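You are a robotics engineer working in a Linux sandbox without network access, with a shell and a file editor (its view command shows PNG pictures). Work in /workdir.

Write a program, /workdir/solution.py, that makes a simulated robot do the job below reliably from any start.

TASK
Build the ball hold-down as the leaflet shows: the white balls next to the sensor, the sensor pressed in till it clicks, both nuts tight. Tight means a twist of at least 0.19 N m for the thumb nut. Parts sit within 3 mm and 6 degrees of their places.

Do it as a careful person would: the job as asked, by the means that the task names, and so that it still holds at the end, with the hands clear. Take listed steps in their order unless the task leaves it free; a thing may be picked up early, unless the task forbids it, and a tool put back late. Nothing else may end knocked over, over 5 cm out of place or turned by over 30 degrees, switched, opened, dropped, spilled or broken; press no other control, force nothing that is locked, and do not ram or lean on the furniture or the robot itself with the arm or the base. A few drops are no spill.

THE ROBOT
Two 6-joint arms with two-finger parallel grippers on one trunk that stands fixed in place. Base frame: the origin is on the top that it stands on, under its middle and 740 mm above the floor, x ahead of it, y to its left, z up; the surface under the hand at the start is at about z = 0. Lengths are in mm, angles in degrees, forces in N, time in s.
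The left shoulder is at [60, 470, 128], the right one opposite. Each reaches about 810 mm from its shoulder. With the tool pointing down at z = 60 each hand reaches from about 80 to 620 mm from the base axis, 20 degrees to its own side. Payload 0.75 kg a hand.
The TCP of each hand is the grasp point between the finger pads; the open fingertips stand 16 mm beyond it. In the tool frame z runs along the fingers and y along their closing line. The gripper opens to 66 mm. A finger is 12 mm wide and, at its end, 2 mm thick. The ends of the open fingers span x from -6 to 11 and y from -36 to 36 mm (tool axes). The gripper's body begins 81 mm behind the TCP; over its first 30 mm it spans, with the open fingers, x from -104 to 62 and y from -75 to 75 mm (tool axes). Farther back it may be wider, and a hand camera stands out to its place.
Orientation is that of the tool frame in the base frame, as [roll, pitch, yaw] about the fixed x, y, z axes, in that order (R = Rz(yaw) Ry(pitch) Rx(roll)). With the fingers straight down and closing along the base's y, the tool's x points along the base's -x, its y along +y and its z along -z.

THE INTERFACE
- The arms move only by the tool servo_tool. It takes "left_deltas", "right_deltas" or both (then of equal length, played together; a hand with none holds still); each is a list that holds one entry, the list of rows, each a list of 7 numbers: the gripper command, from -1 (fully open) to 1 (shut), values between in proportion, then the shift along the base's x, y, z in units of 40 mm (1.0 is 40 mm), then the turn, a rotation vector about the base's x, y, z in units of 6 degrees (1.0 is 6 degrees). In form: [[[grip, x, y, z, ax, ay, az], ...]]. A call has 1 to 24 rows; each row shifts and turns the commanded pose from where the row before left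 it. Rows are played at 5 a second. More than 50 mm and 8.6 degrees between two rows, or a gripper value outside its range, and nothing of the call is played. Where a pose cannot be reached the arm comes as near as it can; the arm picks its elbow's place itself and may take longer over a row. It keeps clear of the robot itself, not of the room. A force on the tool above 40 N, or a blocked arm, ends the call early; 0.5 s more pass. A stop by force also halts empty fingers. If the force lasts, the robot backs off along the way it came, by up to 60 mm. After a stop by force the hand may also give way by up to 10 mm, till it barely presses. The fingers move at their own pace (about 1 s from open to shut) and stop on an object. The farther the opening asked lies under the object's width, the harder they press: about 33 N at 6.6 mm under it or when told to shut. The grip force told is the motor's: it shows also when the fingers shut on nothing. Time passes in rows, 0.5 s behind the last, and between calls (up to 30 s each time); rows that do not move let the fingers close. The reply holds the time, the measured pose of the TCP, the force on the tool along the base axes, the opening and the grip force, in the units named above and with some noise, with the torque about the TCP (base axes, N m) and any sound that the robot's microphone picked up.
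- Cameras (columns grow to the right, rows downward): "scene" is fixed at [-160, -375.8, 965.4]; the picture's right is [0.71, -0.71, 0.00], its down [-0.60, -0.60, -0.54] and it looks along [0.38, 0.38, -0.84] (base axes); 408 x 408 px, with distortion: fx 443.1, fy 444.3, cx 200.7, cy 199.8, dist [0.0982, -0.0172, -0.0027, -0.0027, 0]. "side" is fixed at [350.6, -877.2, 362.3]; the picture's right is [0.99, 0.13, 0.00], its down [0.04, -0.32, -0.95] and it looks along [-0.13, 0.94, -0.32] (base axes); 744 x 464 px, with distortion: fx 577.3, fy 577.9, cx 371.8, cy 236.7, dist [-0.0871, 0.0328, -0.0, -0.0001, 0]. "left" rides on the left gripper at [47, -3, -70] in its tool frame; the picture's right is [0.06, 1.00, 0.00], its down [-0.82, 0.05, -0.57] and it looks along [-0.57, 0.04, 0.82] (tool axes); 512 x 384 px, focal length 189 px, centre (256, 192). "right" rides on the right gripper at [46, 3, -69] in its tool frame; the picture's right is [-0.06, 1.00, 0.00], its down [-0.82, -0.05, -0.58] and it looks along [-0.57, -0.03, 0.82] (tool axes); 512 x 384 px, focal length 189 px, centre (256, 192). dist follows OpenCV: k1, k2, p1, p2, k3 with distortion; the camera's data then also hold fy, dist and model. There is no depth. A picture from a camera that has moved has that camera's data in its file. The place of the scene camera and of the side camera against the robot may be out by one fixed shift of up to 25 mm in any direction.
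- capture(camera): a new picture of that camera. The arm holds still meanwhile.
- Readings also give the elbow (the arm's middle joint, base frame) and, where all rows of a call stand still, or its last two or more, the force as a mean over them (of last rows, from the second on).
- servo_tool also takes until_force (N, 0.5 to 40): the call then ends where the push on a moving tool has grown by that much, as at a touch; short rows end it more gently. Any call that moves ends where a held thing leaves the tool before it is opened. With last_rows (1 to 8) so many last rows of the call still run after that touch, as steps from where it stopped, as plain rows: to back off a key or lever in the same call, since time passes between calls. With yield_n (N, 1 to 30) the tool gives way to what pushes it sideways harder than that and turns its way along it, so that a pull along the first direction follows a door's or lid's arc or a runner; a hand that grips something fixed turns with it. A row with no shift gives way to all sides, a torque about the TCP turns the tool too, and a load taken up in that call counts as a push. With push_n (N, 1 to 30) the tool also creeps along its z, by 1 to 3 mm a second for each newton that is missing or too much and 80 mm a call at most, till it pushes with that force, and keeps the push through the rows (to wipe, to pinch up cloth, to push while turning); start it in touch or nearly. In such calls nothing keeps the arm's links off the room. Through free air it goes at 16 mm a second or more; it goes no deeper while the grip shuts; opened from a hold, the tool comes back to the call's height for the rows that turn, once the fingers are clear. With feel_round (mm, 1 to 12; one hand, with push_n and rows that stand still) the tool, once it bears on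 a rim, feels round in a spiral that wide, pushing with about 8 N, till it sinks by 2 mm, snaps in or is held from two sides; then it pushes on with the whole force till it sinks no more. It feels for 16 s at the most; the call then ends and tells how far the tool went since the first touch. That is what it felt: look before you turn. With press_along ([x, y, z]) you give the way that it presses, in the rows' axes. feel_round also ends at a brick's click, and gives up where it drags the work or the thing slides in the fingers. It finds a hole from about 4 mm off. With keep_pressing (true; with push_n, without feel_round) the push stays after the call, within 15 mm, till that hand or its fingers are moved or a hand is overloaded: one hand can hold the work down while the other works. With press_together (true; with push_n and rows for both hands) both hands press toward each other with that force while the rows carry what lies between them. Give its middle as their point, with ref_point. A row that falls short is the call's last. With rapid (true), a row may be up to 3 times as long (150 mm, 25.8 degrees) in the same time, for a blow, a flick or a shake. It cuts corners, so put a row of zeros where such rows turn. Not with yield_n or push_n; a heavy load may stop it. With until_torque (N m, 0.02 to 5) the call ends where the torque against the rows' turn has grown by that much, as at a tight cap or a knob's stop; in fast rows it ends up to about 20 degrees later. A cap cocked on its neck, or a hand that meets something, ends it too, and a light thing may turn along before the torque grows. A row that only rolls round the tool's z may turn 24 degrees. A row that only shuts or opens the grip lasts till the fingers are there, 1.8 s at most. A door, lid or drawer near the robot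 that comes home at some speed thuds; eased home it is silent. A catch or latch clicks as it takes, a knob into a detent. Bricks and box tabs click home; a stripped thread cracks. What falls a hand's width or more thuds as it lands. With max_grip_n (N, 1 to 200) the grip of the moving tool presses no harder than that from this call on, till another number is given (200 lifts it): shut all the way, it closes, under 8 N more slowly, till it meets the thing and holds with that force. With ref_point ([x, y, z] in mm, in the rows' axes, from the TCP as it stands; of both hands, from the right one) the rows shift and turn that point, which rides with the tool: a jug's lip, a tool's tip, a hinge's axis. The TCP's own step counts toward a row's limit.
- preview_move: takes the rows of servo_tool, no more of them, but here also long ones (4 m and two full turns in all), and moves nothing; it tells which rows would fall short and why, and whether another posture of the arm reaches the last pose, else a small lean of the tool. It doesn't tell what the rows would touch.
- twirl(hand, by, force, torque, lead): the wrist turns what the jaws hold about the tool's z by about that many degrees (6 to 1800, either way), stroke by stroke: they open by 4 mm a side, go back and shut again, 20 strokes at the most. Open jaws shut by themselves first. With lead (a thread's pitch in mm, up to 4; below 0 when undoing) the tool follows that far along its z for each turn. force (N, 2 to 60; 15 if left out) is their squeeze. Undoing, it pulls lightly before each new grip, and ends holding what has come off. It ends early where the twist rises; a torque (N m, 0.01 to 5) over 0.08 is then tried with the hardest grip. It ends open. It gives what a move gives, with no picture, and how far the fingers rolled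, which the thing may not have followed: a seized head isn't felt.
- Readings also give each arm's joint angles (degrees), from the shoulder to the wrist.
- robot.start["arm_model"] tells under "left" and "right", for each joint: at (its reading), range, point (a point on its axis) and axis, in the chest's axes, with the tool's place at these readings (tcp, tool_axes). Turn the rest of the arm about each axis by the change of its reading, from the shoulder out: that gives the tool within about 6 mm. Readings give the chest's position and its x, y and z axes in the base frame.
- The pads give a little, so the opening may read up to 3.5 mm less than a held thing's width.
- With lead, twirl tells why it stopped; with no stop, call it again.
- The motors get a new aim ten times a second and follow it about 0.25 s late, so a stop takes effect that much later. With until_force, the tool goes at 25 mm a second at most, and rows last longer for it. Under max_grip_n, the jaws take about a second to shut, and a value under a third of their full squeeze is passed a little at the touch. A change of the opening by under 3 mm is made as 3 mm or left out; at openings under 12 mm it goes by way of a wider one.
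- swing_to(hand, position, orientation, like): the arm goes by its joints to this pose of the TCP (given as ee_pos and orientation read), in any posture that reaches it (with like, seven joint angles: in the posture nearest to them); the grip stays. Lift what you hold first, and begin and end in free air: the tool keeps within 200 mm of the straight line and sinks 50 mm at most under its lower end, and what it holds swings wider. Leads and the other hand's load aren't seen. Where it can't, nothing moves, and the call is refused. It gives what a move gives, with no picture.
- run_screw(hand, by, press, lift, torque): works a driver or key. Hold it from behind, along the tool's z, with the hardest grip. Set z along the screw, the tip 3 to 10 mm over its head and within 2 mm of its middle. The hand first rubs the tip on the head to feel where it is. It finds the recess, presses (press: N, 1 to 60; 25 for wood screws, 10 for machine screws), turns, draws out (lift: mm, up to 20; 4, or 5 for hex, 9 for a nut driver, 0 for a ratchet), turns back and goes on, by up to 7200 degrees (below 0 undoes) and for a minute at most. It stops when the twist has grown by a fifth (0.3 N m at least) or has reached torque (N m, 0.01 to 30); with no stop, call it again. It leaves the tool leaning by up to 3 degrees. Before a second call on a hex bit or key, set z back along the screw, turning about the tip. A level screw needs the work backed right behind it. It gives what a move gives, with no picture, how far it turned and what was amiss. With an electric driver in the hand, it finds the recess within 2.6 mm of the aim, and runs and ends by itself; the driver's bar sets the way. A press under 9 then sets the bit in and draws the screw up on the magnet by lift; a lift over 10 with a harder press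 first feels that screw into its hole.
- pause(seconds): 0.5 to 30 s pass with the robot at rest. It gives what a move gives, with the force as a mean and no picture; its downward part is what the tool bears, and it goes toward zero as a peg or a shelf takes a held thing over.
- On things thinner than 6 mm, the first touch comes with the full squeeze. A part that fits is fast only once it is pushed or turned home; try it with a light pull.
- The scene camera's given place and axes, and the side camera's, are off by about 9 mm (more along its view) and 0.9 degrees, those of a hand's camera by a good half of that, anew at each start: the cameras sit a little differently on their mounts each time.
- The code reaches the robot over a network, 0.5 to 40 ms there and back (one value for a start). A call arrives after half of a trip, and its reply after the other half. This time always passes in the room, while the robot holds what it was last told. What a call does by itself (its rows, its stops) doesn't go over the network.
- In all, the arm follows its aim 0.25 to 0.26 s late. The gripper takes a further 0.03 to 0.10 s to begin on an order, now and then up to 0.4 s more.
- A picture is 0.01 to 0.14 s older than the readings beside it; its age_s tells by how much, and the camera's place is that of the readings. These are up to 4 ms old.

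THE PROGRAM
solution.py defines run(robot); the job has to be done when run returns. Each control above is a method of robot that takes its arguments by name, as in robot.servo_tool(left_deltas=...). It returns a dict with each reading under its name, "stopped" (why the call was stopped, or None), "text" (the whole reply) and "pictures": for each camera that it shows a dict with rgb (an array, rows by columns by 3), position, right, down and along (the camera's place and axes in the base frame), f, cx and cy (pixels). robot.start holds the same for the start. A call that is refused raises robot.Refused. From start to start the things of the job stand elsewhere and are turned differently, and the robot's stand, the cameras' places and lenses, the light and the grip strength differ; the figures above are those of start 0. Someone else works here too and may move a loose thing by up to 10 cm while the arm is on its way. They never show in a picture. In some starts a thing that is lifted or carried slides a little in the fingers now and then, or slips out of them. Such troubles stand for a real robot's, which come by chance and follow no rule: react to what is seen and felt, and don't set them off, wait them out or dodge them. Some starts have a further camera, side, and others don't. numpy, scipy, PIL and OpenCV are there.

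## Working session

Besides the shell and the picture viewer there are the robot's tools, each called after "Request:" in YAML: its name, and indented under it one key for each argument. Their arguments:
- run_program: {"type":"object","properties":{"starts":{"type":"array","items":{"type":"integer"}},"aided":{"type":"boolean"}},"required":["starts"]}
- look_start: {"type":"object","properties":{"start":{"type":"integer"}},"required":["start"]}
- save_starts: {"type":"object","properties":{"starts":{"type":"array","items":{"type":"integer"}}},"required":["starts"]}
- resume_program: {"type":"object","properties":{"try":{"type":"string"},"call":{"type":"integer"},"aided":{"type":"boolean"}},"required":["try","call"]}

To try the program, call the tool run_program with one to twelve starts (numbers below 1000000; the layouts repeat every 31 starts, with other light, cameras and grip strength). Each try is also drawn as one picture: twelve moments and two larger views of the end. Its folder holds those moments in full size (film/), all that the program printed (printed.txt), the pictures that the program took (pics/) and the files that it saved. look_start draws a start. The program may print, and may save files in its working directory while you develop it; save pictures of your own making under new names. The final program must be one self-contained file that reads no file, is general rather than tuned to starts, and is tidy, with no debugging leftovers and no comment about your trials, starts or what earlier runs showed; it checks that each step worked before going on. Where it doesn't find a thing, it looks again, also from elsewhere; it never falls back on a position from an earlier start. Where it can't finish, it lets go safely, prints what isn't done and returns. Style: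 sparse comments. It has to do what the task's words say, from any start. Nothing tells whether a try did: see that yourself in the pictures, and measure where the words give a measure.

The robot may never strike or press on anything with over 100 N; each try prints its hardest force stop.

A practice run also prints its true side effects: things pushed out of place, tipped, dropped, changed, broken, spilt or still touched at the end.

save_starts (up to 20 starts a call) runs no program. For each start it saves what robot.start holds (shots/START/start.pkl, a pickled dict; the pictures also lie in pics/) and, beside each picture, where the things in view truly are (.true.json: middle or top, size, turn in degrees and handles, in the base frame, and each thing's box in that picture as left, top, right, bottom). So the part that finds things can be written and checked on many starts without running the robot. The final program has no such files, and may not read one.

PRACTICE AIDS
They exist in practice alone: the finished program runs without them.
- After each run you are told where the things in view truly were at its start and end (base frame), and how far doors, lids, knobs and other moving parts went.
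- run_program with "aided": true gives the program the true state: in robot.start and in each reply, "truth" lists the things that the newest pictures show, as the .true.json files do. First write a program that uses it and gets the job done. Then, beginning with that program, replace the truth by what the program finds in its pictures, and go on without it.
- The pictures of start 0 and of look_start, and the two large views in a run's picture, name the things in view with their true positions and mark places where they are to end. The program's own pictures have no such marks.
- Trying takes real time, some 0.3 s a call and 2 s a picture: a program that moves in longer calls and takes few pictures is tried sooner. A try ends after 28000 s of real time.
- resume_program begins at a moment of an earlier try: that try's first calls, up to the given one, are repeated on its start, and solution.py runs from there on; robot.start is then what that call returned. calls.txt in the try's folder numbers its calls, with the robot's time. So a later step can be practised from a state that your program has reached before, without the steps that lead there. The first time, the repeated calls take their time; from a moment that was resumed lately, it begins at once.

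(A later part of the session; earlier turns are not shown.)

```bash
cd /workdir; cat src/m0*.py src/m1_arm.py src/m2_view.py
```

```text
"""Builds the ball hold-down: cups, steel balls, white balls, sensor, cover, nuts.

Lengths are in mm and angles in radians. Both arms are first calibrated on the
carrier; after that, every pose is a true pose in the base frame.
"""
from dataclasses import dataclass, replace
from functools import lru_cache, partial
from itertools import product

import cv2
import numpy as np
from scipy.ndimage import map_coordinates
from scipy.optimize import least_squares
from scipy.spatial.transform import Rotation

DEG = np.pi / 180
UP = np.array([0., 0., 1.])


class Trouble(Exception):
    """A step did not work out."""


class DeadEnd(Trouble):
    """Nothing could even be tried."""


# ---------------------------------------------------------------- geometry

def turn(axis, angle):
    angle = np.asarray(angle, float)
    i, j = (axis + 1) % 3, (axis + 2) % 3
    R = np.zeros(angle.shape + (3, 3))
    R[..., axis, axis] = 1
    R[..., i, i] = R[..., j, j] = np.cos(angle)
    R[..., j, i] = np.sin(angle)
    R[..., i, j] = -R[..., j, i]
    return R


def exp_rot(w):
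    return cv2.Rodrigues(np.asarray(w, float))[0]


def log_rot(R):
    return Rotation.from_matrix(R).as_rotvec()


def flip(R):
    return np.swapaxes(R, -1, -2)


def wrap(angle):
    return (angle + np.pi) % (2 * np.pi) - np.pi


def norm(v):
    return np.linalg.norm(v, axis=-1)


def at(xy, z):
    return np.array([xy[0], xy[1], z], float)


def ring(radius, z=0., count=24):
    a = np.arange(count) * 2 * np.pi / count
    return np.c_[radius * np.cos(a), radius * np.sin(a), np.full(count, float(z))]


def lattice(*axes):
    return np.stack(np.meshgrid(*axes, indexing="ij"), -1).reshape(-1, len(axes)).astype(float)


def attitude(yaw, tilt=0., side=0.):
    """Fingers down, the camera looking along yaw; tilt swings the fingers that way."""
    return turn(2, yaw) @ turn(0, side) @ turn(1, -np.asarray(tilt)) @ np.diag([-1., 1., -1.])


# ---------------------------------------------------------------- arms

FINGERTIP = 16.
OPEN = 66.
FRICTION = np.array([[.27, .19, .52, .13, .1, .33], [0, .48, 0, 0, 0, 0]]) * DEG
SAG = np.array([[0, .2, .7, 0, -.35, 0], [0, .9, 0, 0, 0, 0]]) * DEG
TOOL_IN_WRIST = np.array([[0., 0., 1.], [0., 1., 0.], [-1., 0., 0.]])


class Arm:
    """One arm. q holds the true joint angles (readings plus offsets), command those that the motors
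    were given, and meant those that the command stands for, once sag and slack are taken off."""
    lost = clicked = False

    def __init__(self, robot, name):
        self.robot, self.name = robot, name
        model = robot.start["arm_model"][name]
        points = np.array(model["point"], float)
        self.side = np.sign(points[1, 1])
        self.shoulder = points[1] + robot.start["chest position"]
        self.upper = norm(points[3] - points[1])
        self.fore = norm(points[5] - points[3])
        self.hand = norm(np.array(model["tcp"]) - points[5])
        self.crank = np.arccos((points[3, 2] - points[1, 2]) / self.upper) - model["at"][1] * DEG
        self.limits = np.delete(model["range"], 2, 0) * DEG + [4 * DEG, -4 * DEG]
        self.limits[2] = self.crank + 13 * DEG, 150 * DEG
        self.offset = np.zeros(6)
        self.slack = np.zeros(6)
        self.opening = OPEN
        self.note(robot.start)
        self.meant = self.q
        square = Rotation.from_euler("xyz", np.round(robot.start[name + "_orientation"], -1), degrees=True)
        self.command = self.ik(self.fk(self.q - self.by_load(SAG, self.q))[0], square.as_matrix())

        picture = robot.start["pictures"][name]
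        p, R = self.pose()
        self.drawn_mount = np.array([47.3, -2.83 * self.side, -70.]), R.T @ camera_axes(picture)
        self.camera_bias = picture["position"] - p - R @ self.drawn_mount[0]
        self.mount = self.drawn_mount

    def fk(self, q):
        q = np.moveaxis(np.asarray(q, float), -1, 0)
        waist = turn(2, q[0])
        upper = waist @ turn(1, q[1] + self.crank)
        fore = waist @ turn(1, q[1] + q[2] - np.pi / 2)
        hand = fore @ turn(0, q[3]) @ turn(1, q[4]) @ turn(0, q[5])
        p = self.shoulder + self.upper * upper[..., 2] + self.fore * fore[..., 0] + self.hand * hand[..., 0]
        return p, hand @ TOOL_IN_WRIST

    def ik(self, p, R):
        w = p - self.hand * R[..., 2] - self.shoulder
        waist = np.arctan2(w[..., 1], w[..., 0])
        cosine = (norm(w) ** 2 - self.upper ** 2 - self.fore ** 2) / (2 * self.upper * self.fore)
        bend = np.arccos(np.clip(cosine, -1, 1))
        lean = np.arctan2(norm(w[..., :2]), w[..., 2]) - np.arctan2(
            self.fore * np.sin(bend), self.upper + self.fore * np.cos(bend))
        M = flip(turn(2, waist) @ turn(1, lean + bend - np.pi / 2)) @ R @ TOOL_IN_WRIST.T
        return np.stack([waist, lean - self.crank, bend + self.crank, np.arctan2(M[..., 1, 0], -M[..., 2, 0]),
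                         np.arccos(np.clip(M[..., 0, 0], -1, 1)), np.arctan2(M[..., 0, 1], M[..., 0, 2])], -1)

    def allowed(self, q):
        reading = q - self.offset
        inside = ((reading > self.limits[:, 0]) & (reading < self.limits[:, 1])).all(-1)
        return inside & (q[..., 2] > self.crank + 8 * DEG) & (abs(q[..., 3]) < 80 * DEG) & (q[..., 4] > 15 * DEG)

    def pose(self):
        return self.fk(self.q)

    def bearing(self, p):
        return np.arctan2(p[1] - self.shoulder[1], p[0] - self.shoulder[0])

    def note(self, reply):
        self.reply = reply
        R = Rotation.from_euler("xyz", reply[self.name + "_orientation"], degrees=True).as_matrix()
        self.q = self.ik(np.array(reply[self.name + "_ee_pos"], float), R) + self.offset
        self.width = reply[self.name + "_gripper_width"]
        self.force = np.array(reply[self.name + "_wrist_force"], float)  #dev
        self.clicked |= any(word in str(reply.get("heard")) for word in ("snap", "click"))
        self.twist = -np.array(reply[self.name + "_ft_torque"], float) @ R[:, 2]

    def recalibrate(self, x):
        self.q, self.meant = self.q - self.offset + x[:6], self.meant - self.offset + x[:6]
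        self.offset = x[:6].copy()
        self.mount = self.drawn_mount[0] + x[6:9], self.drawn_mount[1] @ exp_rot(x[9:12])

    def by_load(self, table, q):
        load = np.sin(q[..., 1] + self.crank) + .6 * np.sin(q[..., 1] + q[..., 2])
        return table[0] + table[1] * load[..., None]

    def send(self, aims, **options):
        """Plays the steps between the given commanded joint angles. Tells whether they all ran."""
        aims = np.array(aims) - self.by_load(SAG, np.array(aims))
        aims += self.command - aims[0]
        p, R = self.fk(aims)
        steps = np.c_[np.diff(p, axis=0) / 40, log_rot(R[1:] @ flip(R[:-1])) / (6 * DEG)]
        rows = np.c_[np.full(len(steps), 1 - 2 * self.opening / OPEN), steps].tolist()
        for i in range(0, len(rows), 24):
            self.note(self.robot.servo_tool(**{self.name + "_deltas": [rows[i:i + 24]]}, **options))
            if self.reply["stopped"] or "out of reach" in self.reply["text"]:
                self.rebase()
                return False
        self.command = aims[-1]
        return True

    def rebase(self):
        """After a stop the motors hold the pose that they have; the next free move tells their command."""
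        self.meant, self.slack, self.lost = self.q, np.zeros(6), True
        self.command = self.q - self.offset - self.by_load(SAG, self.q)

    def follow(self, path, touching=False, **options):
        """Runs through joint angles, leading each joint by the play that its friction gives it.

        In free air, the next move makes up for most of what this one falls short by.
        """
        resting = (abs(np.array(path) - self.meant) <= .03 * DEG).all(0)
        aims, last, slack = [self.meant + self.slack], self.meant, np.where(resting, 0, self.slack)
        for q, band in zip(path, self.by_load(FRICTION, np.array(path))):
            moving = abs(q - last) > .03 * DEG
            slack = np.where(moving, np.sign(q - last) * band, slack)
            last = np.where(moving, q, last)
            aims.append(last + slack)
        if not self.send(aims + aims[-1:], **options):
            return False
        self.slack = slack
        self.meant = last if touching else self.q - np.clip(.4 * (self.q - last), -.3 * DEG, .3 * DEG)
        if self.lost and not touching and len(path) > 5:
            self.command, self.lost = self.q - self.offset - self.by_load(SAG, self.q) + slack, False
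        return True

    def paced(self, path, pace=36.):
        """Spaces a dense path into rows that start and end gently."""
        p, R = self.fk(path)
        cost = np.maximum(norm(np.diff(p, axis=0)) / pace, norm(log_rot(R[1:] @ flip(R[:-1]))) / (min(6.5, pace / 2) * DEG))
        length = np.r_[0, np.cumsum(cost + 1e-9)]
        count = int(np.ceil(length[-1] + (1 if length[-1] > .5 else 0)))
        speed = np.minimum(1, np.minimum(np.arange(count) + 1, count - np.arange(count)) / 2)
        marks = np.cumsum(speed) / speed.sum() * length[-1]
        return np.array([np.interp(marks, length, path[:, j]) for j in range(6)]).T

    def straight(self, start, p, R=None):
        p0, R0 = self.fk(start)
        w = np.zeros(3) if R is None else log_rot(R @ R0.T)
        t = np.linspace(0, 1, 16)[:, None]
        path = self.ik(p0 + t * (p - p0), Rotation.from_rotvec(t * w).as_matrix() @ R0)
        path[:, 5] = np.unwrap(path[:, 5])
        return path

    def line(self, p, R=None, pace=25., **options):
        return self.follow(self.paced(self.straight(self.meant, p, R), pace), **options)

    def point(self, local):
        p, R = self.pose()
        return p + R @ local

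    def reach(self, p, R, tolerance=2., pace=25.):
        """Goes straight to a pose and corrects what the joints fall short by. Tells whether it got near."""
        free = self.line(p, R, pace)
        for _ in range(3):
            before = norm(self.pose()[0] - p)
            if not free or before < tolerance:
                break
            free = self.follow([self.ik(p, R)]) and norm(self.pose()[0] - p) < max(4, .8 * before)
        return free and norm(self.pose()[0] - p) < tolerance + 3

    def swung(self, q, local, target):
        """The joint angles with which the wrist alone brings a point of the tool over the target."""
        p, R = self.fk(q + np.vstack([np.zeros(6), np.eye(6)[3:5] * 1e-3]))
        spots = (p + R @ local)[:, :2]
        return q + np.r_[0, 0, 0, np.linalg.solve((spots[1:] - spots[0]).T * 1e3, target[:2] - spots[0]), 0]

    def aim(self, local, target, tolerance=.7):
        for _ in range(5):
            if norm((self.point(local) - target)[:2]) < tolerance:
                break
            self.follow([np.r_[self.meant[:3], self.swung(self.q, local, target)[3:5], self.meant[5]]])

    def grip(self, opening, **options):
        self.opening = opening
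        self.send([self.q] * 2, **options)

    def holds(self, kind):
        return abs(self.width - WIDTH[kind] + 1.5) < 4

    def roll(self, angle, pace=22., holding=False, **options):
        """Turns the last joint alone. Tells whether it got there."""
        count = int(np.ceil(abs(angle - self.meant[5]) / (pace * DEG) + 1e-6))
        aims = [np.r_[self.meant[:5], roll] for roll in np.linspace(self.meant[5], angle, count + 1)]
        if not self.send([self.meant + self.slack] + aims, **options):
            return False
        self.meant, self.slack = aims[-1] if holding else np.r_[self.q[:5], angle], np.zeros(6)
        return True

    def press(self, push):
        still = [[1 - 2 * self.opening / OPEN] + [0.] * 6] * 6
        self.note(self.robot.servo_tool(**{self.name + "_deltas": [still]}, push_n=push, press_along=[0, 0, -1]))
        self.rebase()

    def view_of(self, picture):
        R = camera_axes(picture) @ self.drawn_mount[1].T
        reading = self.ik(picture["position"] - self.camera_bias - R @ self.drawn_mount[0], R)
        return View(picture, self, reading)

    def capture(self):
        return self.view_of(self.robot.capture(camera=self.name)["pictures"][self.name])


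def camera_axes(picture):
    return Rotation.from_matrix(np.array([picture["right"], picture["down"], picture["along"]]).T).as_matrix()


# ---------------------------------------------------------------- pictures

FINGER_SHAPE = np.array([[-3, -.5, 17], [10, -.5, 17], [-3, 3.5, 17], [10, 3.5, 17],
                         [-18, 1, -66], [20, 1, -52], [-18, 56, -66], [20, 46, -52]], float)
PIXELS = lattice(np.arange(4, 512, 6), np.arange(4, 384, 6))


@dataclass
class Frame:
    """A place and a yaw on the table."""
    origin: np.ndarray
    yaw: float = 0.

    def world(self, local):
        return self.origin + np.asarray(local, float) @ turn(2, self.yaw).T

    def local(self, world):
        return (world - self.origin) @ turn(2, self.yaw)

    def moved(self, x):
        return Frame(self.origin + [x[0], x[1], 0], self.yaw + x[2])

    def facing(self, yaw):
        return Frame(self.origin, yaw + wrap(2 * (self.yaw - yaw)) / 2)


class View:
    """A picture from a hand's camera, placed by its arm's calibration.

    Against the table's grey, light is the brightness, red the excess of red over blue, warm that as a share.
    """

    def __init__(self, picture, arm, reading):
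        self.rgb = np.ascontiguousarray(picture["rgb"])
        self.f = picture["f"]
        self.centre = np.array([picture["cx"], picture["cy"]]) - .5
        self.arm, self.reading, self.width = arm, reading, arm.width
        self.place()
        spots = PIXELS[self.open_at(PIXELS) & (self.ray(PIXELS)[:, 2] < -.6)].astype(int)
        colours = self.rgb[spots[:, 1], spots[:, 0]] + 1.
        tint = np.log(colours[:, 0] / colours[:, 2])
        greys = colours[abs(tint - np.median(tint)) < .2]
        red, green, blue = cv2.split((self.rgb / np.percentile(greys, 45, axis=0)).astype(np.float32))
        self.light = .3 * red + .59 * green + .11 * blue
        self.red = red - blue
        self.warm = self.red / (red + blue + .15)

    def place(self):
        self.tool = p, R = self.arm.fk(self.reading + self.arm.offset)
        self.C, self.R = p + R @ self.arm.mount[0], R @ self.arm.mount[1]
        hidden = np.zeros(self.rgb.shape[:2], np.uint8)
        for side in (-1, 1):
            finger = (FINGER_SHAPE + [0, self.width / 2, 0]) * [1, side, 1]
            outline = self.project(p + finger @ R.T)
            cv2.fillConvexPoly(hidden, cv2.convexHull(outline[np.isfinite(outline[:, 0])].astype(np.int32)), 1)
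            u = int(np.clip(outline[0, 0] + 110 * side, 0, hidden.shape[1]))
            hidden[195:, slice(0, u) if side < 0 else slice(u, None)] = 1
        self.free = cv2.dilate(hidden, np.ones((7, 7), np.uint8)) == 0

    def project(self, X, camera=None):
        C, R = camera or (self.C, self.R)
        q = (X - C) @ R
        return np.where(q[..., 2:] > 10, self.centre + self.f * q[..., :2] / np.maximum(q[..., 2:], 10), np.nan)

    def ray(self, uv):
        uv = np.asarray(uv, float)
        d = np.concatenate([(uv - self.centre) / self.f, np.ones(uv.shape[:-1] + (1,))], -1) @ self.R.T
        return d / norm(d)[..., None]

    def ground(self, uv, z):
        d = self.ray(uv)
        return self.C + d * (z - self.C[2]) / np.minimum(d[..., 2:], -1e-3)

    def open_at(self, uv):
        u, v = np.moveaxis(np.rint(np.nan_to_num(uv, nan=-1).clip(-1, 9999)).astype(int), -1, 0)
        rows, columns = self.free.shape
        inside = (u > 1) & (v > 1) & (u < columns - 2) & (v < rows - 2)
        return inside & self.free[np.clip(v, 0, rows - 1), np.clip(u, 0, columns - 1)]

    def sees(self, X):
        return self.open_at(self.project(X))

    def slant(self, X):
        return norm(X[..., :2] - self.C[:2]) / (self.C[2] - X[..., 2])

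    def read(self, image, X):
        return sample(image, np.nan_to_num(self.project(X)))

    def chart(self, image, X):
        """The picture laid on a grid of points, and which of these are in sight."""
        uv = np.nan_to_num(self.project(X), nan=-9).clip(-9, 9999).astype(np.float32)
        return cv2.remap(image, uv[..., 0], uv[..., 1], cv2.INTER_LINEAR), self.open_at(uv)


def grid(x, y, z, step):
    xs, ys = np.arange(*x, step), np.arange(*y, step)
    return lattice(xs, ys, [z]).reshape(len(xs), len(ys), 3)


def sample(image, uv, order=1):
    return map_coordinates(image, [uv[..., 1], uv[..., 0]], order=order, mode="nearest", prefilter=False)


def blur(image, sigma):
    return cv2.GaussianBlur(image, (0, 0), sigma)


def find_edges(image, uv, normals, span):
    """How far along each normal the image falls most steeply, and by how much."""
    s = np.arange(-span - 1, span + 1.01, .25)
    values = sample(image, uv[:, None] + s[:, None] * normals[:, None], 3)
    fall = values[:, :-4] - values[:, 4:]
    rows, best = np.arange(len(uv)), fall.argmax(1)
    k = np.clip(best, 1, fall.shape[1] - 2)
    a, b, c = fall[rows, k - 1], fall[rows, k], fall[rows, k + 1]
    return s[k + 2] + .25 * np.clip(.5 * (a - c) / (a - 2 * b + c - 1e-9), -1, 1), np.where(best == k, b, 0)


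def hull_walk(uv):
    """Evenly spaced places round the hull of some points: two corners, the share of each, the normal."""
    valid = np.flatnonzero(np.isfinite(uv[:, 0]))
    if len(valid) < 3:
        return np.zeros(0, int), np.zeros(0, int), np.zeros((0, 1)), np.zeros((0, 2))
    first = valid[cv2.convexHull(uv[valid].astype(np.float32), returnPoints=False)[:, 0]]
    second = np.roll(first, -1)
    sides = uv[second] - uv[first]
    lengths = norm(sides) + 1e-9
    ends = np.cumsum(lengths)
    marks = np.arange(.5, ends[-1], min(2.5, ends[-1] / 24 + 1e-3))
    k = np.searchsorted(ends, marks)
    normals = sides[k, ::-1] * [1, -1] / lengths[k, None]
    return first[k], second[k], 1 - ((ends[k] - marks) / lengths[k])[:, None], normals


@dataclass
class Fit:
    x: np.ndarray
    spread: np.ndarray
    matched: np.ndarray
    seen: np.ndarray
    total: np.ndarray

    @property
    def support(self):
        return self.matched.sum() / max(self.seen.sum(), 1)

    @property
    def exposure(self):
        return self.seen.sum() / max(self.total.sum(), 1)


def fit_outlines(view, shape, features, prior, spans, usable=None):
    """Fits convex outlines to edges. shape(x) gives each outline's points in the picture, and
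    features for each an image that is higher inside it and the least fall that counts as an edge."""
    prior = np.array(prior, float)
    x = np.zeros(len(prior))
    for span in spans:
        outlines = shape(x)
        nudged = [shape(x + 1e-3 * step) for step in np.diag(prior)]
        gaps, slopes, strong, owner, total = [], [], [], [], []
        for i, (corners, (image, least)) in enumerate(zip(outlines, features)):
            a, b, t, n = hull_walk(corners)
            uv = corners[a] * (1 - t) + corners[b] * t
            keep = view.open_at(uv) & (True if usable is None else usable(uv))
            total.append(len(uv))
            a, b, t, n, uv = a[keep], b[keep], t[keep], n[keep], uv[keep]
            gap, fall = find_edges(image, uv, n, span)
            gaps.append(gap)
            strong.append(fall > least)
            owner.append(np.full(len(uv), i))
            slopes.append(np.array([((o[i][a] * (1 - t) + o[i][b] * t - uv) * n).sum(1) for o in nudged]).T * 1e3)
        gaps, strong, owner = np.concatenate(gaps), np.concatenate(strong), np.concatenate(owner)
        J, step = np.nan_to_num(np.vstack(slopes)), np.zeros(len(x))
        for scale in np.geomspace(span, max(.3, span / 6), 6):
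            w = strong / (1 + ((gaps - J @ step) / scale) ** 2) / max(.3, span / 6) ** 2
            information = J.T * w @ J + np.eye(len(x))
            step = np.linalg.solve(information, J.T @ (w * gaps) - x / prior)
        x = x + step * prior
    matched = strong & (abs(gaps - J @ step) < .8)
    return Fit(x, np.linalg.inv(information) * np.outer(prior, prior), np.bincount(owner, matched, len(total)),
               np.bincount(owner, minlength=len(total)), np.array(total))


def best_match(chart, X, pattern, yaws):
    """The score and frame with which a pattern of weights lies best on a chart."""
    best = 0., None
    for yaw in yaws:
        score = cv2.filter2D(chart, -1, pattern(yaw), borderType=cv2.BORDER_CONSTANT)
        cell = np.unravel_index(score.argmax(), score.shape)
        if score[cell] > best[0]:
            best = score[cell], Frame(X[cell].copy(), yaw)
    return best


def weights(parts):
    size = int(round(np.sqrt(len(parts[0][0]))))
    return sum(mask * weight / mask.sum() for mask, weight in parts).reshape(size, size).astype(np.float32)


def rectangle(half_length, half_width, z=0.):
    t = np.linspace(-1, 1, 9)
    return np.vstack([lattice(t * half_length, [-half_width, half_width], [z]),
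                      lattice([-half_length, half_length], t[1:-1] * half_width, [z])])


# ---------------------------------------------------------------- the carrier, the leaflet and the tray

PLATE_TOP, STUD_TOP = 26., 61.
HOLES = lattice([-54, 0, 54], [-27, 27], [0])
STUDS = lattice([-94, 94], [0], [0])
SOCKET = np.array([128., 0., 0.])
PLATE = [rectangle(106, 53)] + [hole + ring(16.1, 0, 48) for hole in HOLES]
BRACKET = np.vstack([lattice([107, 141.5], [-16.6, 16.6], [-13, 0]), lattice([144.4], [-13.6, 13.6], [-13, 0])])
CHART_STEP = 4


@lru_cache(maxsize=None)
def plate_pattern(yaw):
    reach = np.arange(-132, 133, CHART_STEP)
    X = lattice(reach, reach, [0]) @ turn(2, yaw)
    beyond = np.maximum(abs(X[:, 0]) - 106, abs(X[:, 1]) - 53)
    hole = norm(X[:, None] - HOLES).min(1)
    return weights([((beyond < -2) & (hole > 21), 1.), ((hole < 16) & (hole > 11), -.4),
                    ((beyond > 2) & (beyond < 12), -.6)])


def spot_plate(view):
    """Searches a picture for the carrier. Gives a score and a rough frame, either way round."""
    X = grid((-20, 600), (-420, 420), PLATE_TOP, CHART_STEP)
    light, seen = view.chart(blur(view.light, 1), X)
    seen &= view.slant(X) < 1.6
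    return best_match(np.clip(np.log(light + .05), -.1, .35) * seen, X, plate_pattern, np.arange(0, 180, 4) * DEG)


def plate_sighting(view, carrier):
    """The camera's pose against the empty carrier, with the weight that it deserves."""
    C, R = carrier.local(view.C), turn(2, -carrier.yaw) @ view.R

    def camera(x):
        axes = R @ exp_rot(x[3:])
        return axes @ R.T @ C + x[:3], axes

    fit = fit_outlines(view, lambda x: [view.project(part, camera(x)) for part in PLATE],
                       [(view.light, .06)] + [(-view.light, .06)] * 6, [20] * 3 + [.1] * 3, (7, 4, 2.5, 1.5))
    if fit.support < .7 or fit.exposure < .35 or fit.matched[1:].sum() < 60:
        return None
    spread = fit.spread + np.diag([.35] * 3 + [.002] * 3) ** 2
    return view, *camera(fit.x), np.linalg.cholesky(np.linalg.inv(spread))


def toward_bracket(carrier, views):
    """The carrier's frame, turned so that its x points to the black bracket."""
    patch = lattice([114, 120, 136, 142], [-13, 13], [0])
    shades = []
    for frame in (carrier, carrier.moved([0, 0, np.pi])):
        seen = [np.median(v.read(v.light, frame.world(patch))) for v in views if v.sees(frame.world(patch)).all()]
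        shades.append(np.median(seen) if seen else .65)
    return carrier.moved([0, 0, np.pi * (shades[1] < shades[0])])


def calibrate(arms, sightings, carrier):
    """Fits the joints' offsets, the cameras' mounts and the carrier's place. Also gives each sighting's misfit."""
    prior = np.r_[np.tile([1.2 * DEG] + [.6 * DEG] * 2 + [2 * DEG] * 3 + [5] * 3 + [.4 * DEG] * 3, len(arms)), 50, 50, .2]
    C, R, weight = (np.array([s[i] for s in sightings]) for i in (1, 2, 3))
    readings = np.array([s[0].reading for s in sightings])

    def misfit(x):
        x = x * prior
        frame, error = carrier.moved(x[-3:]), np.zeros((len(sightings), 6))
        for arm, y in zip(arms, x[:-3].reshape(-1, 12)):
            own = np.array([s[0].arm is arm for s in sightings])
            if own.any():
                p, T = arm.fk(readings[own] + y[:6])
                axes = turn(2, -frame.yaw) @ T @ arm.drawn_mount[1] @ exp_rot(y[9:])
                place = frame.local(p + T @ (arm.drawn_mount[0] + y[6:9]))
                error[own] = np.c_[place - np.einsum("nij,nj->ni", axes @ flip(R[own]), C[own]),
                                   log_rot(flip(R[own]) @ axes)]
        return np.einsum("nij,ni->nj", weight, error)

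    x = least_squares(lambda x: np.r_[misfit(x).ravel(), x], np.zeros(len(prior))).x
    x = least_squares(lambda x: np.r_[misfit(x).ravel(), x], x, loss="soft_l1", f_scale=1.5, max_nfev=15).x
    return (x * prior)[:-3].reshape(-1, 12), carrier.moved((x * prior)[-3:]), np.sqrt((misfit(x) ** 2).mean(1))


def leaflet_pattern(yaw):
    reach = np.arange(-264, 265, CHART_STEP)
    x, y, _ = (lattice(reach, reach, [0]) @ turn(2, yaw)).T
    y = abs(y)
    return weights([((x > 0) & (x < 24) & (y < 210), 1.), ((x < 0) & (x > -24) & (y < 210), -.85),
                    ((x > 0) & (x < 24) & (y > 215) & (y < 260), -.15)])


def spot_leaflet(views, carrier):
    """The middle and yaw of the leaflet's foot."""
    X = grid((330, 720), (-440, 440), 0, CHART_STEP)
    white, count = np.zeros(X.shape[:2], np.float32), np.zeros(X.shape[:2], np.float32)
    aside = (abs(carrier.local(X)[..., :2]) > [125, 72]).any(-1)
    for view in views:
        light, seen = view.chart(view.light, X)
        seen &= aside & (view.slant(X) < 2.2)
        white += seen * np.clip((light - 1.25) / .2, -1, 1)
        count += seen
    return best_match(white / np.maximum(count, 1), X, leaflet_pattern, np.arange(-24, 25, 2) * DEG)[1]



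TRAY, TRAY_TOP = np.array([75., 50.]), 12.


@lru_cache(maxsize=None)
def tray_pattern(yaw):
    reach = np.arange(-108, 109, CHART_STEP)
    beyond = (abs(lattice(reach, reach, [0]) @ turn(2, yaw))[:, :2] - TRAY).max(1)
    return weights([(beyond < 0, .5), ((beyond < 0) & (beyond > -12), .5), ((beyond > 0) & (beyond < 12), -.5)])cat: 'src/m0*.py': No such file or directory
```

```bash
cd /workdir; cat src/m3_parts.py src/m4_plan.py
```

```text
# ---------------------------------------------------------------- the parts

BALL_RADIUS, ON_TRAY = 12.5, 23.
MIRRORED_RIM = .6
BALLS = ("steel", "white")
NAMES = {"cup": "cup", "steel": "steel ball", "white": "white ball", "sensor": "sensor", "cover": "cover", "nut": "nut"}
WIDTH = {"cup": 39.7, "steel": 25., "white": 25., "nut": 25.7, "sensor": 25.8, "cover": 14.}


def drum(radius, bottom, top):
    return np.vstack([ring(radius, bottom, 48), ring(radius, top, 48)])


# Outlines in each part's own frame: z up as it is built in, the origin where it is gripped.
OUTLINES = {"cup": [drum(19.85, -5, 5), ring(12.9, 5, 48)],
            "nut": [drum(12.45, -2.6, 6.6), ring(3.3, 6.6, 24)],
            "sensor": [np.vstack([drum(13, -9.5, 8.1), ring(11.3, 9.8, 48)]), ring(5.7, 9.8, 32)],
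            "cover": [np.vstack([lattice([-29.5, 29.5], [-4.6, 4.6], [-12, 8.5]), lattice([-27.3, 27.3], [-4.6, 4.6], [10.7]),
                                 lattice([-27.3, 27.3], [-6.8, 6.8], [-12, 8.5])]),
                      np.vstack([rectangle(106, 42, -15), rectangle(106, 42, -12)])]}
NOSE = drum(9.5, -28, -10)
HEIGHT = {"cup": 17., "nut": 7., "sensor": 28., "cover": 15., "steel": BALL_RADIUS, "white": BALL_RADIUS}
BULK = {"cup": np.vstack([ring(20, 5, 12), ring(20, -5, 12), ring(15.5, -17, 12)]),
        "nut": np.vstack([ring(13, 7, 8), ring(13, -3, 8), ring(8, -7, 8)]),
        "sensor": np.vstack([ring(13, 10, 8), ring(13, -10, 8), ring(9, -28, 6)]),
        "cover": np.vstack([rectangle(106, 42, -15), rectangle(80, 20, -15), rectangle(50, 1, -15)]),
        **dict.fromkeys(BALLS, lattice(*[[-9, 9]] * 3))}
LYING, LYING_HEIGHT = turn(1, -np.pi / 2), 13.


@dataclass(eq=False)
class Thing:
    """A part with its pose. A sensor that lies has its nose along its yaw."""
    kind: str
    p: np.ndarray
    R: np.ndarray
    score: float = 0.
    trust: int = 1
    seen_from: float = np.inf

    @property
    def upright(self):
        return self.R[2, 2] > .9

    @property
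    def yaw(self):
        axis = self.R[:, 0] if self.upright else -self.R[:, 2]
        return np.arctan2(axis[1], axis[0])

    def world(self, local):
        return self.p + np.asarray(local, float) @ self.R.T

    def placed(self, frame):
        return Thing(self.kind, frame.world(self.p), turn(2, frame.yaw) @ self.R)

    def posts(self):
        if self.kind == "cover":
            return ([(p, 9, p[2] + 12) for p in self.world(lattice([-24, -12, 0, 12, 24], [0], [0]))] +
                    [(p, 23, p[2]) for p in self.world(lattice(np.linspace(-85, 85, 6), [-21, 21], [-11]))])
        if self.kind == "sensor" and not self.upright:
            return [(self.p, 16, 26), (self.world([0, 0, -19]), 12, 22)]
        radius, above = {"cup": (20, 5), "nut": (13, 7), "sensor": (13, 10)}.get(self.kind, (12.5, 12.5))
        return [(self.p, radius, self.p[2] + above)]


def facing_ring(view, p, radius, count=24):
    across = np.linalg.svd((p - view.C)[None])[2][[1, 2, 0]]
    return p + ring(radius, 0, count) @ across


def outline_of(view, kind, p, R):
    if kind in BALLS:
        radius = BALL_RADIUS - MIRRORED_RIM * (kind == "steel")
        shrink = (radius / norm(p - view.C)) ** 2
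        return [view.project(facing_ring(view, p - shrink * (p - view.C), radius * np.sqrt(1 - shrink), 48))]
    outlines = [view.project(p + outline @ R.T) for outline in OUTLINES[kind]]
    if kind == "sensor" and (view.C - p) @ R[:, 2] < .5 * norm(view.C - p):
        outlines[1][:] = np.nan
    return outlines


def features_of(view, kind):
    """For each of a part's outlines, an image that is higher inside it and the least fall at its edge."""
    if kind == "cup":
        return [(-view.red, .05), (view.red, .05)]
    if kind == "nut":
        return [(np.minimum(view.warm, .3), .04), (-view.light, .04)]
    if kind == "sensor":
        return [(view.red, .1), (-view.light, .1)]
    if kind == "white":
        return [(view.light, .1)]
    if kind == "steel":
        return [(-cv2.morphologyEx(view.light, cv2.MORPH_OPEN, disc(3.5, 1)) - view.warm, .04)]
    return [(-np.maximum(view.light, .6), .06), (view.light, .03)]


def outside_of(corners, margin=1.5):
    """A test for the pixels that lie clear of the hull of these ones."""
    hull = cv2.convexHull(np.nan_to_num(corners).astype(np.float32))
    return lambda uv: np.array([cv2.pointPolygonTest(hull, tuple(p), True) < -margin for p in uv.tolist()], bool)


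def fit_thing(view, thing, posed, prior, spans, outlines=2):
    """The thing as posed(x) fits it to the picture, and that fit."""
    nose_first = thing.kind == "sensor" and (view.C - thing.p) @ thing.R[:, 2] < 0
    fit = fit_outlines(view, lambda x: outline_of(view, thing.kind, *posed(x)), features_of(view, thing.kind)[:outlines],
                       prior, spans, outside_of(view.project(thing.world(NOSE))) if nose_first else None)
    p, R = posed(fit.x)
    return Thing(thing.kind, p, R, fit.support, seen_from=norm(p - view.C)), fit


def fit_standing(view, thing, spans=(6, 4, 2.5, 1.5), height=.01, outlines=2):
    return fit_thing(view, thing, lambda x: (thing.p + x[:3], turn(2, x[3]) @ thing.R), [6, 6, height, .3], spans, outlines)


def peaks(chart, X, least, apart):
    top = (chart > least) & (chart == cv2.dilate(chart, np.ones((apart, apart), np.uint8)))
    return X[top][np.argsort(-chart[top])]


def disc(radius, step):
    r = np.arange(-int(radius / step), int(radius / step) + 1) * step
    return (np.hypot(r[:, None], r) <= radius).astype(np.uint8)


def looks_like(view, thing):
    """Checks the colours inside a fitted outline."""
    def round_it(image, *radii):
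        return np.concatenate([view.read(image, facing_ring(view, thing.p, r)) for r in radii])

    light, warm = round_it(view.light, 4, 7, 9), round_it(view.warm, 4, 7, 9)
    if thing.kind == "cup":
        return np.percentile(view.read(view.warm, thing.world(ring(16.5, 5))), 75) < -.2
    if thing.kind == "white":
        outside = np.median(round_it(view.light, 16))
        return np.percentile(light, 15) > 1.25 * outside and abs(np.median(warm)) < .13
    if thing.kind == "steel":
        rim, outside = np.percentile(round_it(view.light, 9.5, 10.5), 35), np.median(round_it(view.light, 17))
        gleam = round_it(view.light, 0, 1.5, 3, 4.5, 6).max()
        return .2 < rim < .85 * outside and gleam > 1.5 * rim and abs(np.median(warm)) < .13 and light.mean() < 1.3 and outside > .6
    if thing.kind == "nut":
        face, hole = thing.world(ring(8, 7)), view.read(view.light, thing.world(ring(1, 7))).min()
        return np.percentile(view.read(view.warm, face), 25) > .2 and hole < .9 * np.median(view.read(view.light, face))
    if thing.kind == "sensor" and thing.upright:
        face, dot = thing.world(ring(8.5, 9.8)), np.median(view.read(view.light, thing.world(ring(4, 9.8))))
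        return np.percentile(view.read(view.warm, face), 25) > .3 and dot < .6 * np.median(view.read(view.light, face))
    if thing.kind == "sensor":
        yellow = (warm > .45) & (light > 1.05)
        return yellow.mean() > .45 and np.median(light[yellow]) > 1.15
    pane = thing.world(rectangle(60, 34, -12))
    pane = view.read(view.light, pane[view.sees(pane)])
    bar = view.read(view.light, thing.world(lattice([-20, -10, 0, 10, 20], [-4, 0, 4], [-6, 0, 6])))
    return np.percentile(bar, 60) < .6 and len(pane) > 8 and np.percentile(pane, 30) > .7


def sensor_guesses(view, p):
    """A yellow body at p: standing, or lying with the nose where the picture is not bare table."""
    rough = blur(abs(view.light - cv2.medianBlur(np.clip(view.light * 90, 0, 255).astype(np.uint8), 31) / np.float32(90)), 1)
    rough *= view.warm < .25
    nose = lattice([-5, 0, 5], [-6, -3, 0, 3, 6], [-24, -21, -18, -15])
    lying = [Thing("sensor", p, turn(2, yaw) @ LYING) for yaw in np.arange(0, 360, 10) * DEG]
    best = max(lying, key=lambda thing: view.read(rough, thing.world(nose)).mean())
    return [best, Thing("sensor", view.ground(view.project(p), HEIGHT["sensor"]), np.eye(3))]


def guesses(view, usable):
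    """Rough poses of what might be parts."""
    step, reach = 2., min(1.25 * view.C[2], 420)
    X = grid(view.C[0] + [-reach, reach] * np.ones(2), view.C[1] + [-reach, reach] * np.ones(2), 13, step)
    (light, seen), (warm, _) = view.chart(view.light, X), view.chart(view.warm, X)
    seen &= (view.slant(X) < 1.25) & usable(X)

    def spread(chart, size):
        return blur((chart * seen).astype(np.float32), size / step) / (blur(seen.astype(np.float32), size / step) + .02)

    def at_height(p, z):
        return view.ground(view.project(p), z)

    r = norm(lattice(*[np.arange(-28, 29, step)] * 2))
    rim = weights([((r > 14) & (r < 20), 1.), (r < 11, -.6), ((r > 22) & (r < 28), -.4)])
    blue = cv2.filter2D(np.clip(-view.chart(view.red, X)[0], 0, .8) * seen, -1, rim) * (spread(warm, 10) < -.15)
    found = [Thing("cup", at_height(p, 22) - 5 * UP, np.eye(3)) for p in peaks(blue, X, .1, 11)]
    found += [Thing("white", p, np.eye(3)) for p in
              peaks((spread(light * (abs(warm) < .15), 6) - spread(light, 20)) * seen, X, .2, 9)]
    gleam = (spread(light, 1.5) - spread(light, 6)) * (spread(np.minimum(light, 1), 7) < .95 * spread(np.minimum(light, 1.2), 25))
    found += [Thing("steel", p, np.eye(3)) for p in peaks(gleam * seen * (abs(spread(warm, 3)) < .15), X, .05, 5)]

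    for p in peaks((spread(warm, 7) - .7 * spread(warm, 22)) * seen, X, .12, 7):
        found += [Thing("nut", at_height(p, 12) - 5 * UP, np.eye(3))]
        if view.read(view.warm, facing_ring(view, p, 5)).mean() > .45:
            found += sensor_guesses(view, p)

    dark = cv2.morphologyEx(((light < .55) & (abs(warm) < .2) & seen).astype(np.uint8), cv2.MORPH_CLOSE, disc(4, step))
    dark = cv2.morphologyEx(dark, cv2.MORPH_OPEN, disc(3, step))
    count, labels = cv2.connectedComponents(dark)
    for points in (X[labels == i][:, :2] for i in range(1, count)):
        if 450 < len(points) * step ** 2 < 3200:
            middle, sides, angle = cv2.minAreaRect(points.astype(np.float32))
            if 50 < max(sides) < 100:
                found.append(Thing("cover", at_height(at(middle, 13), 15), turn(2, (angle + 90 * (sides[1] > sides[0])) * DEG)))
    return found


def settled(view, ball, tray):
    """The ball, moved along its line of sight onto the tray or the table."""
    uv = view.project(ball.p)
    raised = tray and (abs(tray.local(view.ground(uv, 18.))[:2]) < TRAY + 5).all()
    return replace(ball, p=view.ground(uv, ON_TRAY if raised else BALL_RADIUS))


def detect(view, usable, known, tray):
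    """The loose parts in a picture."""
    things = []
    for guess in guesses(view, usable) + [t for t in known if view.sees(t.p) and view.slant(t.p) < 1.25 and usable(t.p)]:
        if guess.kind in BALLS:
            guess = settled(view, fit_standing(view, settled(view, guess, tray), (8, 5, 3))[0], tray)
        thing, fit = fit_standing(view, guess, height=2.5 if guess.kind == "cover" else .01)
        if fit.seen[0] > .55 * fit.total[0] and fit.support > .6 and looks_like(view, thing):
            things.append(thing)
    kept = []
    for thing in sorted(things, key=lambda t: t.score + (t.kind == "sensor"), reverse=True):
        apart = [norm(view.ground(view.project(X), thing.p[2]) - thing.p) for k in kept
                 for X in ([k.p, k.world([0, 0, -19])] if k.kind == "sensor" else [k.p])]
        if min(apart, default=99) > 16:
            kept.append(thing)
    return kept


def locate_carrier(view, carrier, fitted, held):
    """The carrier as this picture shows it, as a Thing, or None if it is not near the given frame."""
    cups = [thing for thing in fitted if thing.kind == "cup"]
    empty = [i for i, hole in enumerate(HOLES) if all(norm((cup.p - hole)[:2]) > 5 for cup in cups)]
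    marks = [] if any(thing.kind == "cover" for thing in fitted) else cups
    marks = marks + [thing for thing in fitted if thing.kind == "sensor"]
    parts = [PLATE[0], BRACKET] + [PLATE[1 + i] for i in empty] + [t.world(OUTLINES[t.kind][0]) for t in marks]
    features = [(view.light, .06)] + [(-view.light, .06)] * (1 + len(empty)) + [features_of(view, t.kind)[0] for t in marks]
    usable = None
    if held:
        p, R = view.tool
        solid = OUTLINES["cover"][0] if held.kind == "cover" else BULK[held.kind]
        usable = outside_of(view.project(p + held.world(solid) @ R.T), 5)

    def placed(x):
        return Thing("carrier", carrier.origin + x[:3], turn(2, carrier.yaw) @ exp_rot(x[3:]))

    fit = fit_outlines(view, lambda x: [view.project(placed(x).world(part)) for part in parts], features,
                       [4, 4, 1.5, .006, .006, .03], (10, 6, 3, 2, 1.5), usable)
    mark("plate", x=fit.x, support=fit.support, matched=fit.matched, seen=fit.seen)  #dev
    return placed(fit.x) if fit.support > .5 and fit.matched.sum() > 60 else None


def sits_there(view, part):
    """Whether the picture shows a built-in part at this pose."""
    if part.kind in BALLS:
        inside = np.vstack([facing_ring(view, part.p + 4 * UP, radius) for radius in (1, 2.5, 4, 5.5)])
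        middle, bright = np.percentile(view.read(view.light + .7 * view.red, inside), [50, 75])
        mark("sits", kind=part.kind, middle=middle, bright=bright)  #dev
        return view.sees(inside).all() and bright > .42 and (middle > 1.3) == (part.kind == "white")
    found, fit = fit_standing(view, part, (8, 5, 3, 2, 1.5), 2.5, 1 if part.kind == "cover" else 2)
    off = found.p - part.p
    mark("sits", kind=part.kind, off=off, support=fit.support, exposure=fit.exposure)  #dev
    return fit.support > .5 and fit.exposure > .3 and norm(off[:2]) < 3.5 and -5 < off[2] < (6 if part.kind == "nut" else 3)

# ---------------------------------------------------------------- keeping clear

LEAFLET_HALF_WIDTH, LEAFLET_SLOPE = 225., .3
TABLE = grid((-40, 580), (-560, 560), TRAY_TOP, CHART_STEP)


def gripper_cloud(opening):
    points = []
    for depth in (0, 6, 13, 22, 32, 44, 58, 76):
        for y in np.linspace(opening / 2, opening / 2 + 2.5 + .5 * depth, 2 if depth < 30 else 4):
            for x in np.linspace(-4 - .17 * depth, 9 + .2 * depth, 2 if depth < 13 else 3):
                points += [[x, y, FINGERTIP - depth], [x, -y, FINGERTIP - depth]]
    camera = lattice([40, 62], [-22, 0, 22], [-80, -62])
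    body = lattice(np.linspace(-104, 62, 7), np.linspace(-75, 75, 7), [-81])
    back = lattice(np.linspace(-120, 62, 6), [-70, -25, 25, 70], [-120, -155])
    back = back[(abs(back[:, 1]) > 50) | (back[:, 0] < -100) | (back[:, 0] > 50)]
    return np.vstack([points, camera, body, back, ring(45, -215, 8)])


def post_distance(X, xy, radius, top):
    return np.hypot(np.maximum(norm(X[..., :2] - xy[:2]) - radius, 0), np.maximum(X[..., 2] - top, 0))


def block_distance(X, frame, half_length, half_width, top):
    flat = np.maximum(abs(frame.local(X)[..., :2]) - [half_length, half_width], 0)
    return np.hypot(norm(flat), np.maximum(X[..., 2] - top, 0))


def trunk_distance(X):
    lean = np.clip(X[..., 2] - 130, 0, None) * .3
    pole = np.hypot(X[..., 0] + lean, X[..., 1]) - 24
    posts = (0, 53, 46), (0, 42, 112), (470, 80, 150), (-470, 80, 150)
    return np.min([pole] + [post_distance(X, np.array([60 * (y != 0), y]), r, top) for y, r, top in posts], axis=0)


def leaflet_distance(X, leaflet):
    x, y, z = np.moveaxis(leaflet.local(X), -1, 0)
    gaps = np.stack([(LEAFLET_SLOPE * z - x) * .95, abs(y) - LEAFLET_HALF_WIDTH, z - 380], -1)
    return np.where((gaps > 0).any(-1), norm(np.maximum(gaps, 0)), gaps.max(-1))


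class Room:
    """What stands on the table, as far as it is known."""

    def __init__(self):
        self.leaflet = Frame(np.array([400., 0., 0.]), 0.)
        self.carrier = None
        self.tray = None
        self.brown = np.zeros(TABLE.shape[:2], np.float32)
        self.things = []
        self.fitted = []

    def distance(self, X, ignore=()):
        """The least distance from each set of points (the last axis but one) to anything."""
        flat = X.reshape(-1, 3)
        d = np.minimum(trunk_distance(flat), leaflet_distance(flat, self.leaflet))
        low = flat[:, 2] < 110
        near = flat[low]
        if len(near):
            gaps = [d[low]] + [near[:, 2]] * ("table" not in ignore)
            posts = [post for thing in self.things if thing not in ignore for post in thing.posts()]
            if self.carrier and "plate" not in ignore:
                gaps.append(block_distance(near, self.carrier, 106, 53, PLATE_TOP))
                gaps.append(block_distance(near, Frame(self.carrier.world(SOCKET), self.carrier.yaw), 19, 17, PLATE_TOP))
            if self.carrier and "studs" not in ignore:
                posts += [(stud, r, top) for stud in self.carrier.world(STUDS) for r, top in ((8, 39), (3, STUD_TOP))]
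            if "fitted" not in ignore:
                posts += [post for thing in self.fitted for post in thing.placed(self.carrier).posts()]
            if self.tray and "tray" not in ignore:
                gaps.append(block_distance(near, self.tray, *TRAY, TRAY_TOP))
            lower, upper = near.min(0)[:2] - 60, near.max(0)[:2] + 60
            gaps += [post_distance(near, *post) for post in posts if ((post[0][:2] > lower) & (post[0][:2] < upper)).all()]
            d[low] = np.min(gaps, axis=0)
        return d.reshape(X.shape[:-1]).min(-1)

    def clearance(self, arm, q, cloud, ignore=()):
        """How near the arm comes to anything. What is ignored is so only for the fingertips."""
        p, R = arm.fk(q)
        X = p[..., None, :] + cloud @ flip(R)
        wrist = p - arm.hand * R[..., 2]
        elbow = arm.shoulder + arm.upper * (turn(2, q[..., 0]) @ turn(1, q[..., 1] + arm.crank))[..., 2]
        forearm = wrist[..., None, :] + np.linspace(0, .6, 5)[:, None] * (elbow - wrist)[..., None, :]
        tips = cloud[:, 2] > -30
        return np.minimum(np.minimum(self.distance(X[..., tips, :], ignore), self.distance(X[..., ~tips, :]) - 3),
                          self.distance(forearm) - 40)

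    def route(self, arm, goal, cloud, margin=22.):
        """A path through the joints' space that lifts or draws in as much as it needs to."""
        t = np.linspace(0, 1, 33)[:, None]
        ends = self.clearance(arm, np.array([arm.q, goal]), cloud)
        wanted = np.minimum(margin, np.minimum(ends[0] - 2 + 100 * t[:, 0], ends[1] - 2 + 100 * (1 - t[:, 0])))
        best = -np.inf, None
        for shoulder, elbow in ((0, 0), (-5, 0), (-10, 0), (-18, 5), (-25, 25), (-32, 15), (-40, 45), (-15, -10)):
            bump = np.clip(np.minimum(t, 1 - t) * 4, 0, 1)
            progress = np.clip((t - .12) / .76, 0, 1) if shoulder else t
            lift = np.array([0, shoulder, elbow, 0, -(shoulder + elbow) / 2, 0]) * DEG
            path = arm.meant + progress * (goal - arm.meant) + np.sin(bump * np.pi / 2) * lift
            span = np.sort([arm.q, goal], axis=0)
            path = np.clip(path, np.minimum(arm.limits[:, 0] + arm.offset, span[0]),
                           np.maximum(arm.limits[:, 1] + arm.offset, span[1]))
            shortfall = (self.clearance(arm, path, cloud) - wanted).min()
            if shortfall > best[0]:
                best = shortfall, path
            if shortfall >= 0:
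                break
        if best[0] < 6 - margin:
            raise Trouble("no clear way for the %s arm" % arm.name)
        return best[1]

    def open_table(self, view):
        """A test for the places where this view can show loose parts."""
        def usable(X):
            C, local = self.leaflet.local(view.C), self.leaflet.local(X)
            ahead, behind = LEAFLET_SLOPE * C[2] - C[0], local[..., 0] - LEAFLET_SLOPE * local[..., 2] + 8
            share = ahead / np.maximum(ahead + behind, 1)
            screened = (behind > 0) & (abs(C[1] + share * (local[..., 1] - C[1])) < LEAFLET_HALF_WIDTH)
            covered = np.zeros(X.shape[:-1], bool)
            for z in (0, PLATE_TOP):
                x, y, _ = np.moveaxis(self.carrier.local(view.C + (X - view.C) * (view.C[2] - z) / (view.C[2] - X[..., 2:])), -1, 0)
                covered |= ((abs(x) < 112) & (abs(y) < 59)) | ((abs(x - 128) < 23) & (abs(y) < 23))
            bases = np.min([norm(X[..., :2] - [60, y]) - 75 for y in (-470, 470)] + [norm(X[..., :2]) - 58], axis=0)
            on_table = (X[..., 0] > -110) & (X[..., 0] < 680) & (abs(X[..., 1]) < 640)
            return on_table & ~screened & ~covered & (bases > 0)
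        return usable

    def follow_carrier(self, view, held=None, reach=25.):
        """The carrier as this picture shows it, or None if it is not within reach of where it was."""
        seen = locate_carrier(view, self.carrier, self.fitted, held)
        if not seen:
            rough = spot_plate(view)[1]
            if rough and norm(rough.origin - self.carrier.origin) < reach:
                seen = locate_carrier(view, rough.facing(self.carrier.yaw), self.fitted, held)
        if seen:
            self.carrier = Frame(at(seen.p, PLATE_TOP), seen.yaw)
        return seen

    def forget(self, thing):
        self.things = [other for other in self.things if other is not thing]

    def follow_tray(self, view):
        (top, seen), (foot, _) = view.chart(view.warm, TABLE), view.chart(view.warm, TABLE * [1, 1, 0])
        seen &= self.open_table(view)(TABLE) & (view.slant(TABLE) < 1.3)
        change = .6 * seen * ((np.minimum(top, foot) > .2) - self.brown)
        self.brown += change
        if abs(change).sum() > 40:
            score, frame = best_match(self.brown, TABLE, tray_pattern, np.arange(0, 180, 3) * DEG)
            self.tray = Frame(at(frame.origin, 0), frame.yaw) if score > .2 else None

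    def update(self, view):
        """Brings the loose parts in line with a picture."""
        usable = self.open_table(view)
        self.follow_tray(view)
        found = detect(view, usable, self.things, self.tray)

        def plain(X):
            return view.sees(X) & (view.slant(X) < 1.1) & usable(X)

        def apart(a, b):
            return norm(view.ground(view.project(b.p), a.p[2]) - a.p) if a.kind == b.kind else np.inf

        for known in list(self.things):
            match = min(found, key=lambda thing: apart(known, thing), default=None)
            if match and apart(known, match) < 18:
                found.remove(match)
                known.trust = min(known.trust + 1, 3)
                if match.seen_from < 1.3 * known.seen_from or apart(known, match) > 8:
                    known.p, known.R, known.seen_from = match.p, match.R, match.seen_from
            elif plain(known.p + ring(20)).all():
                known.trust -= 1
                if known.trust <= 0:
                    self.things.remove(known)
        self.things += found
```

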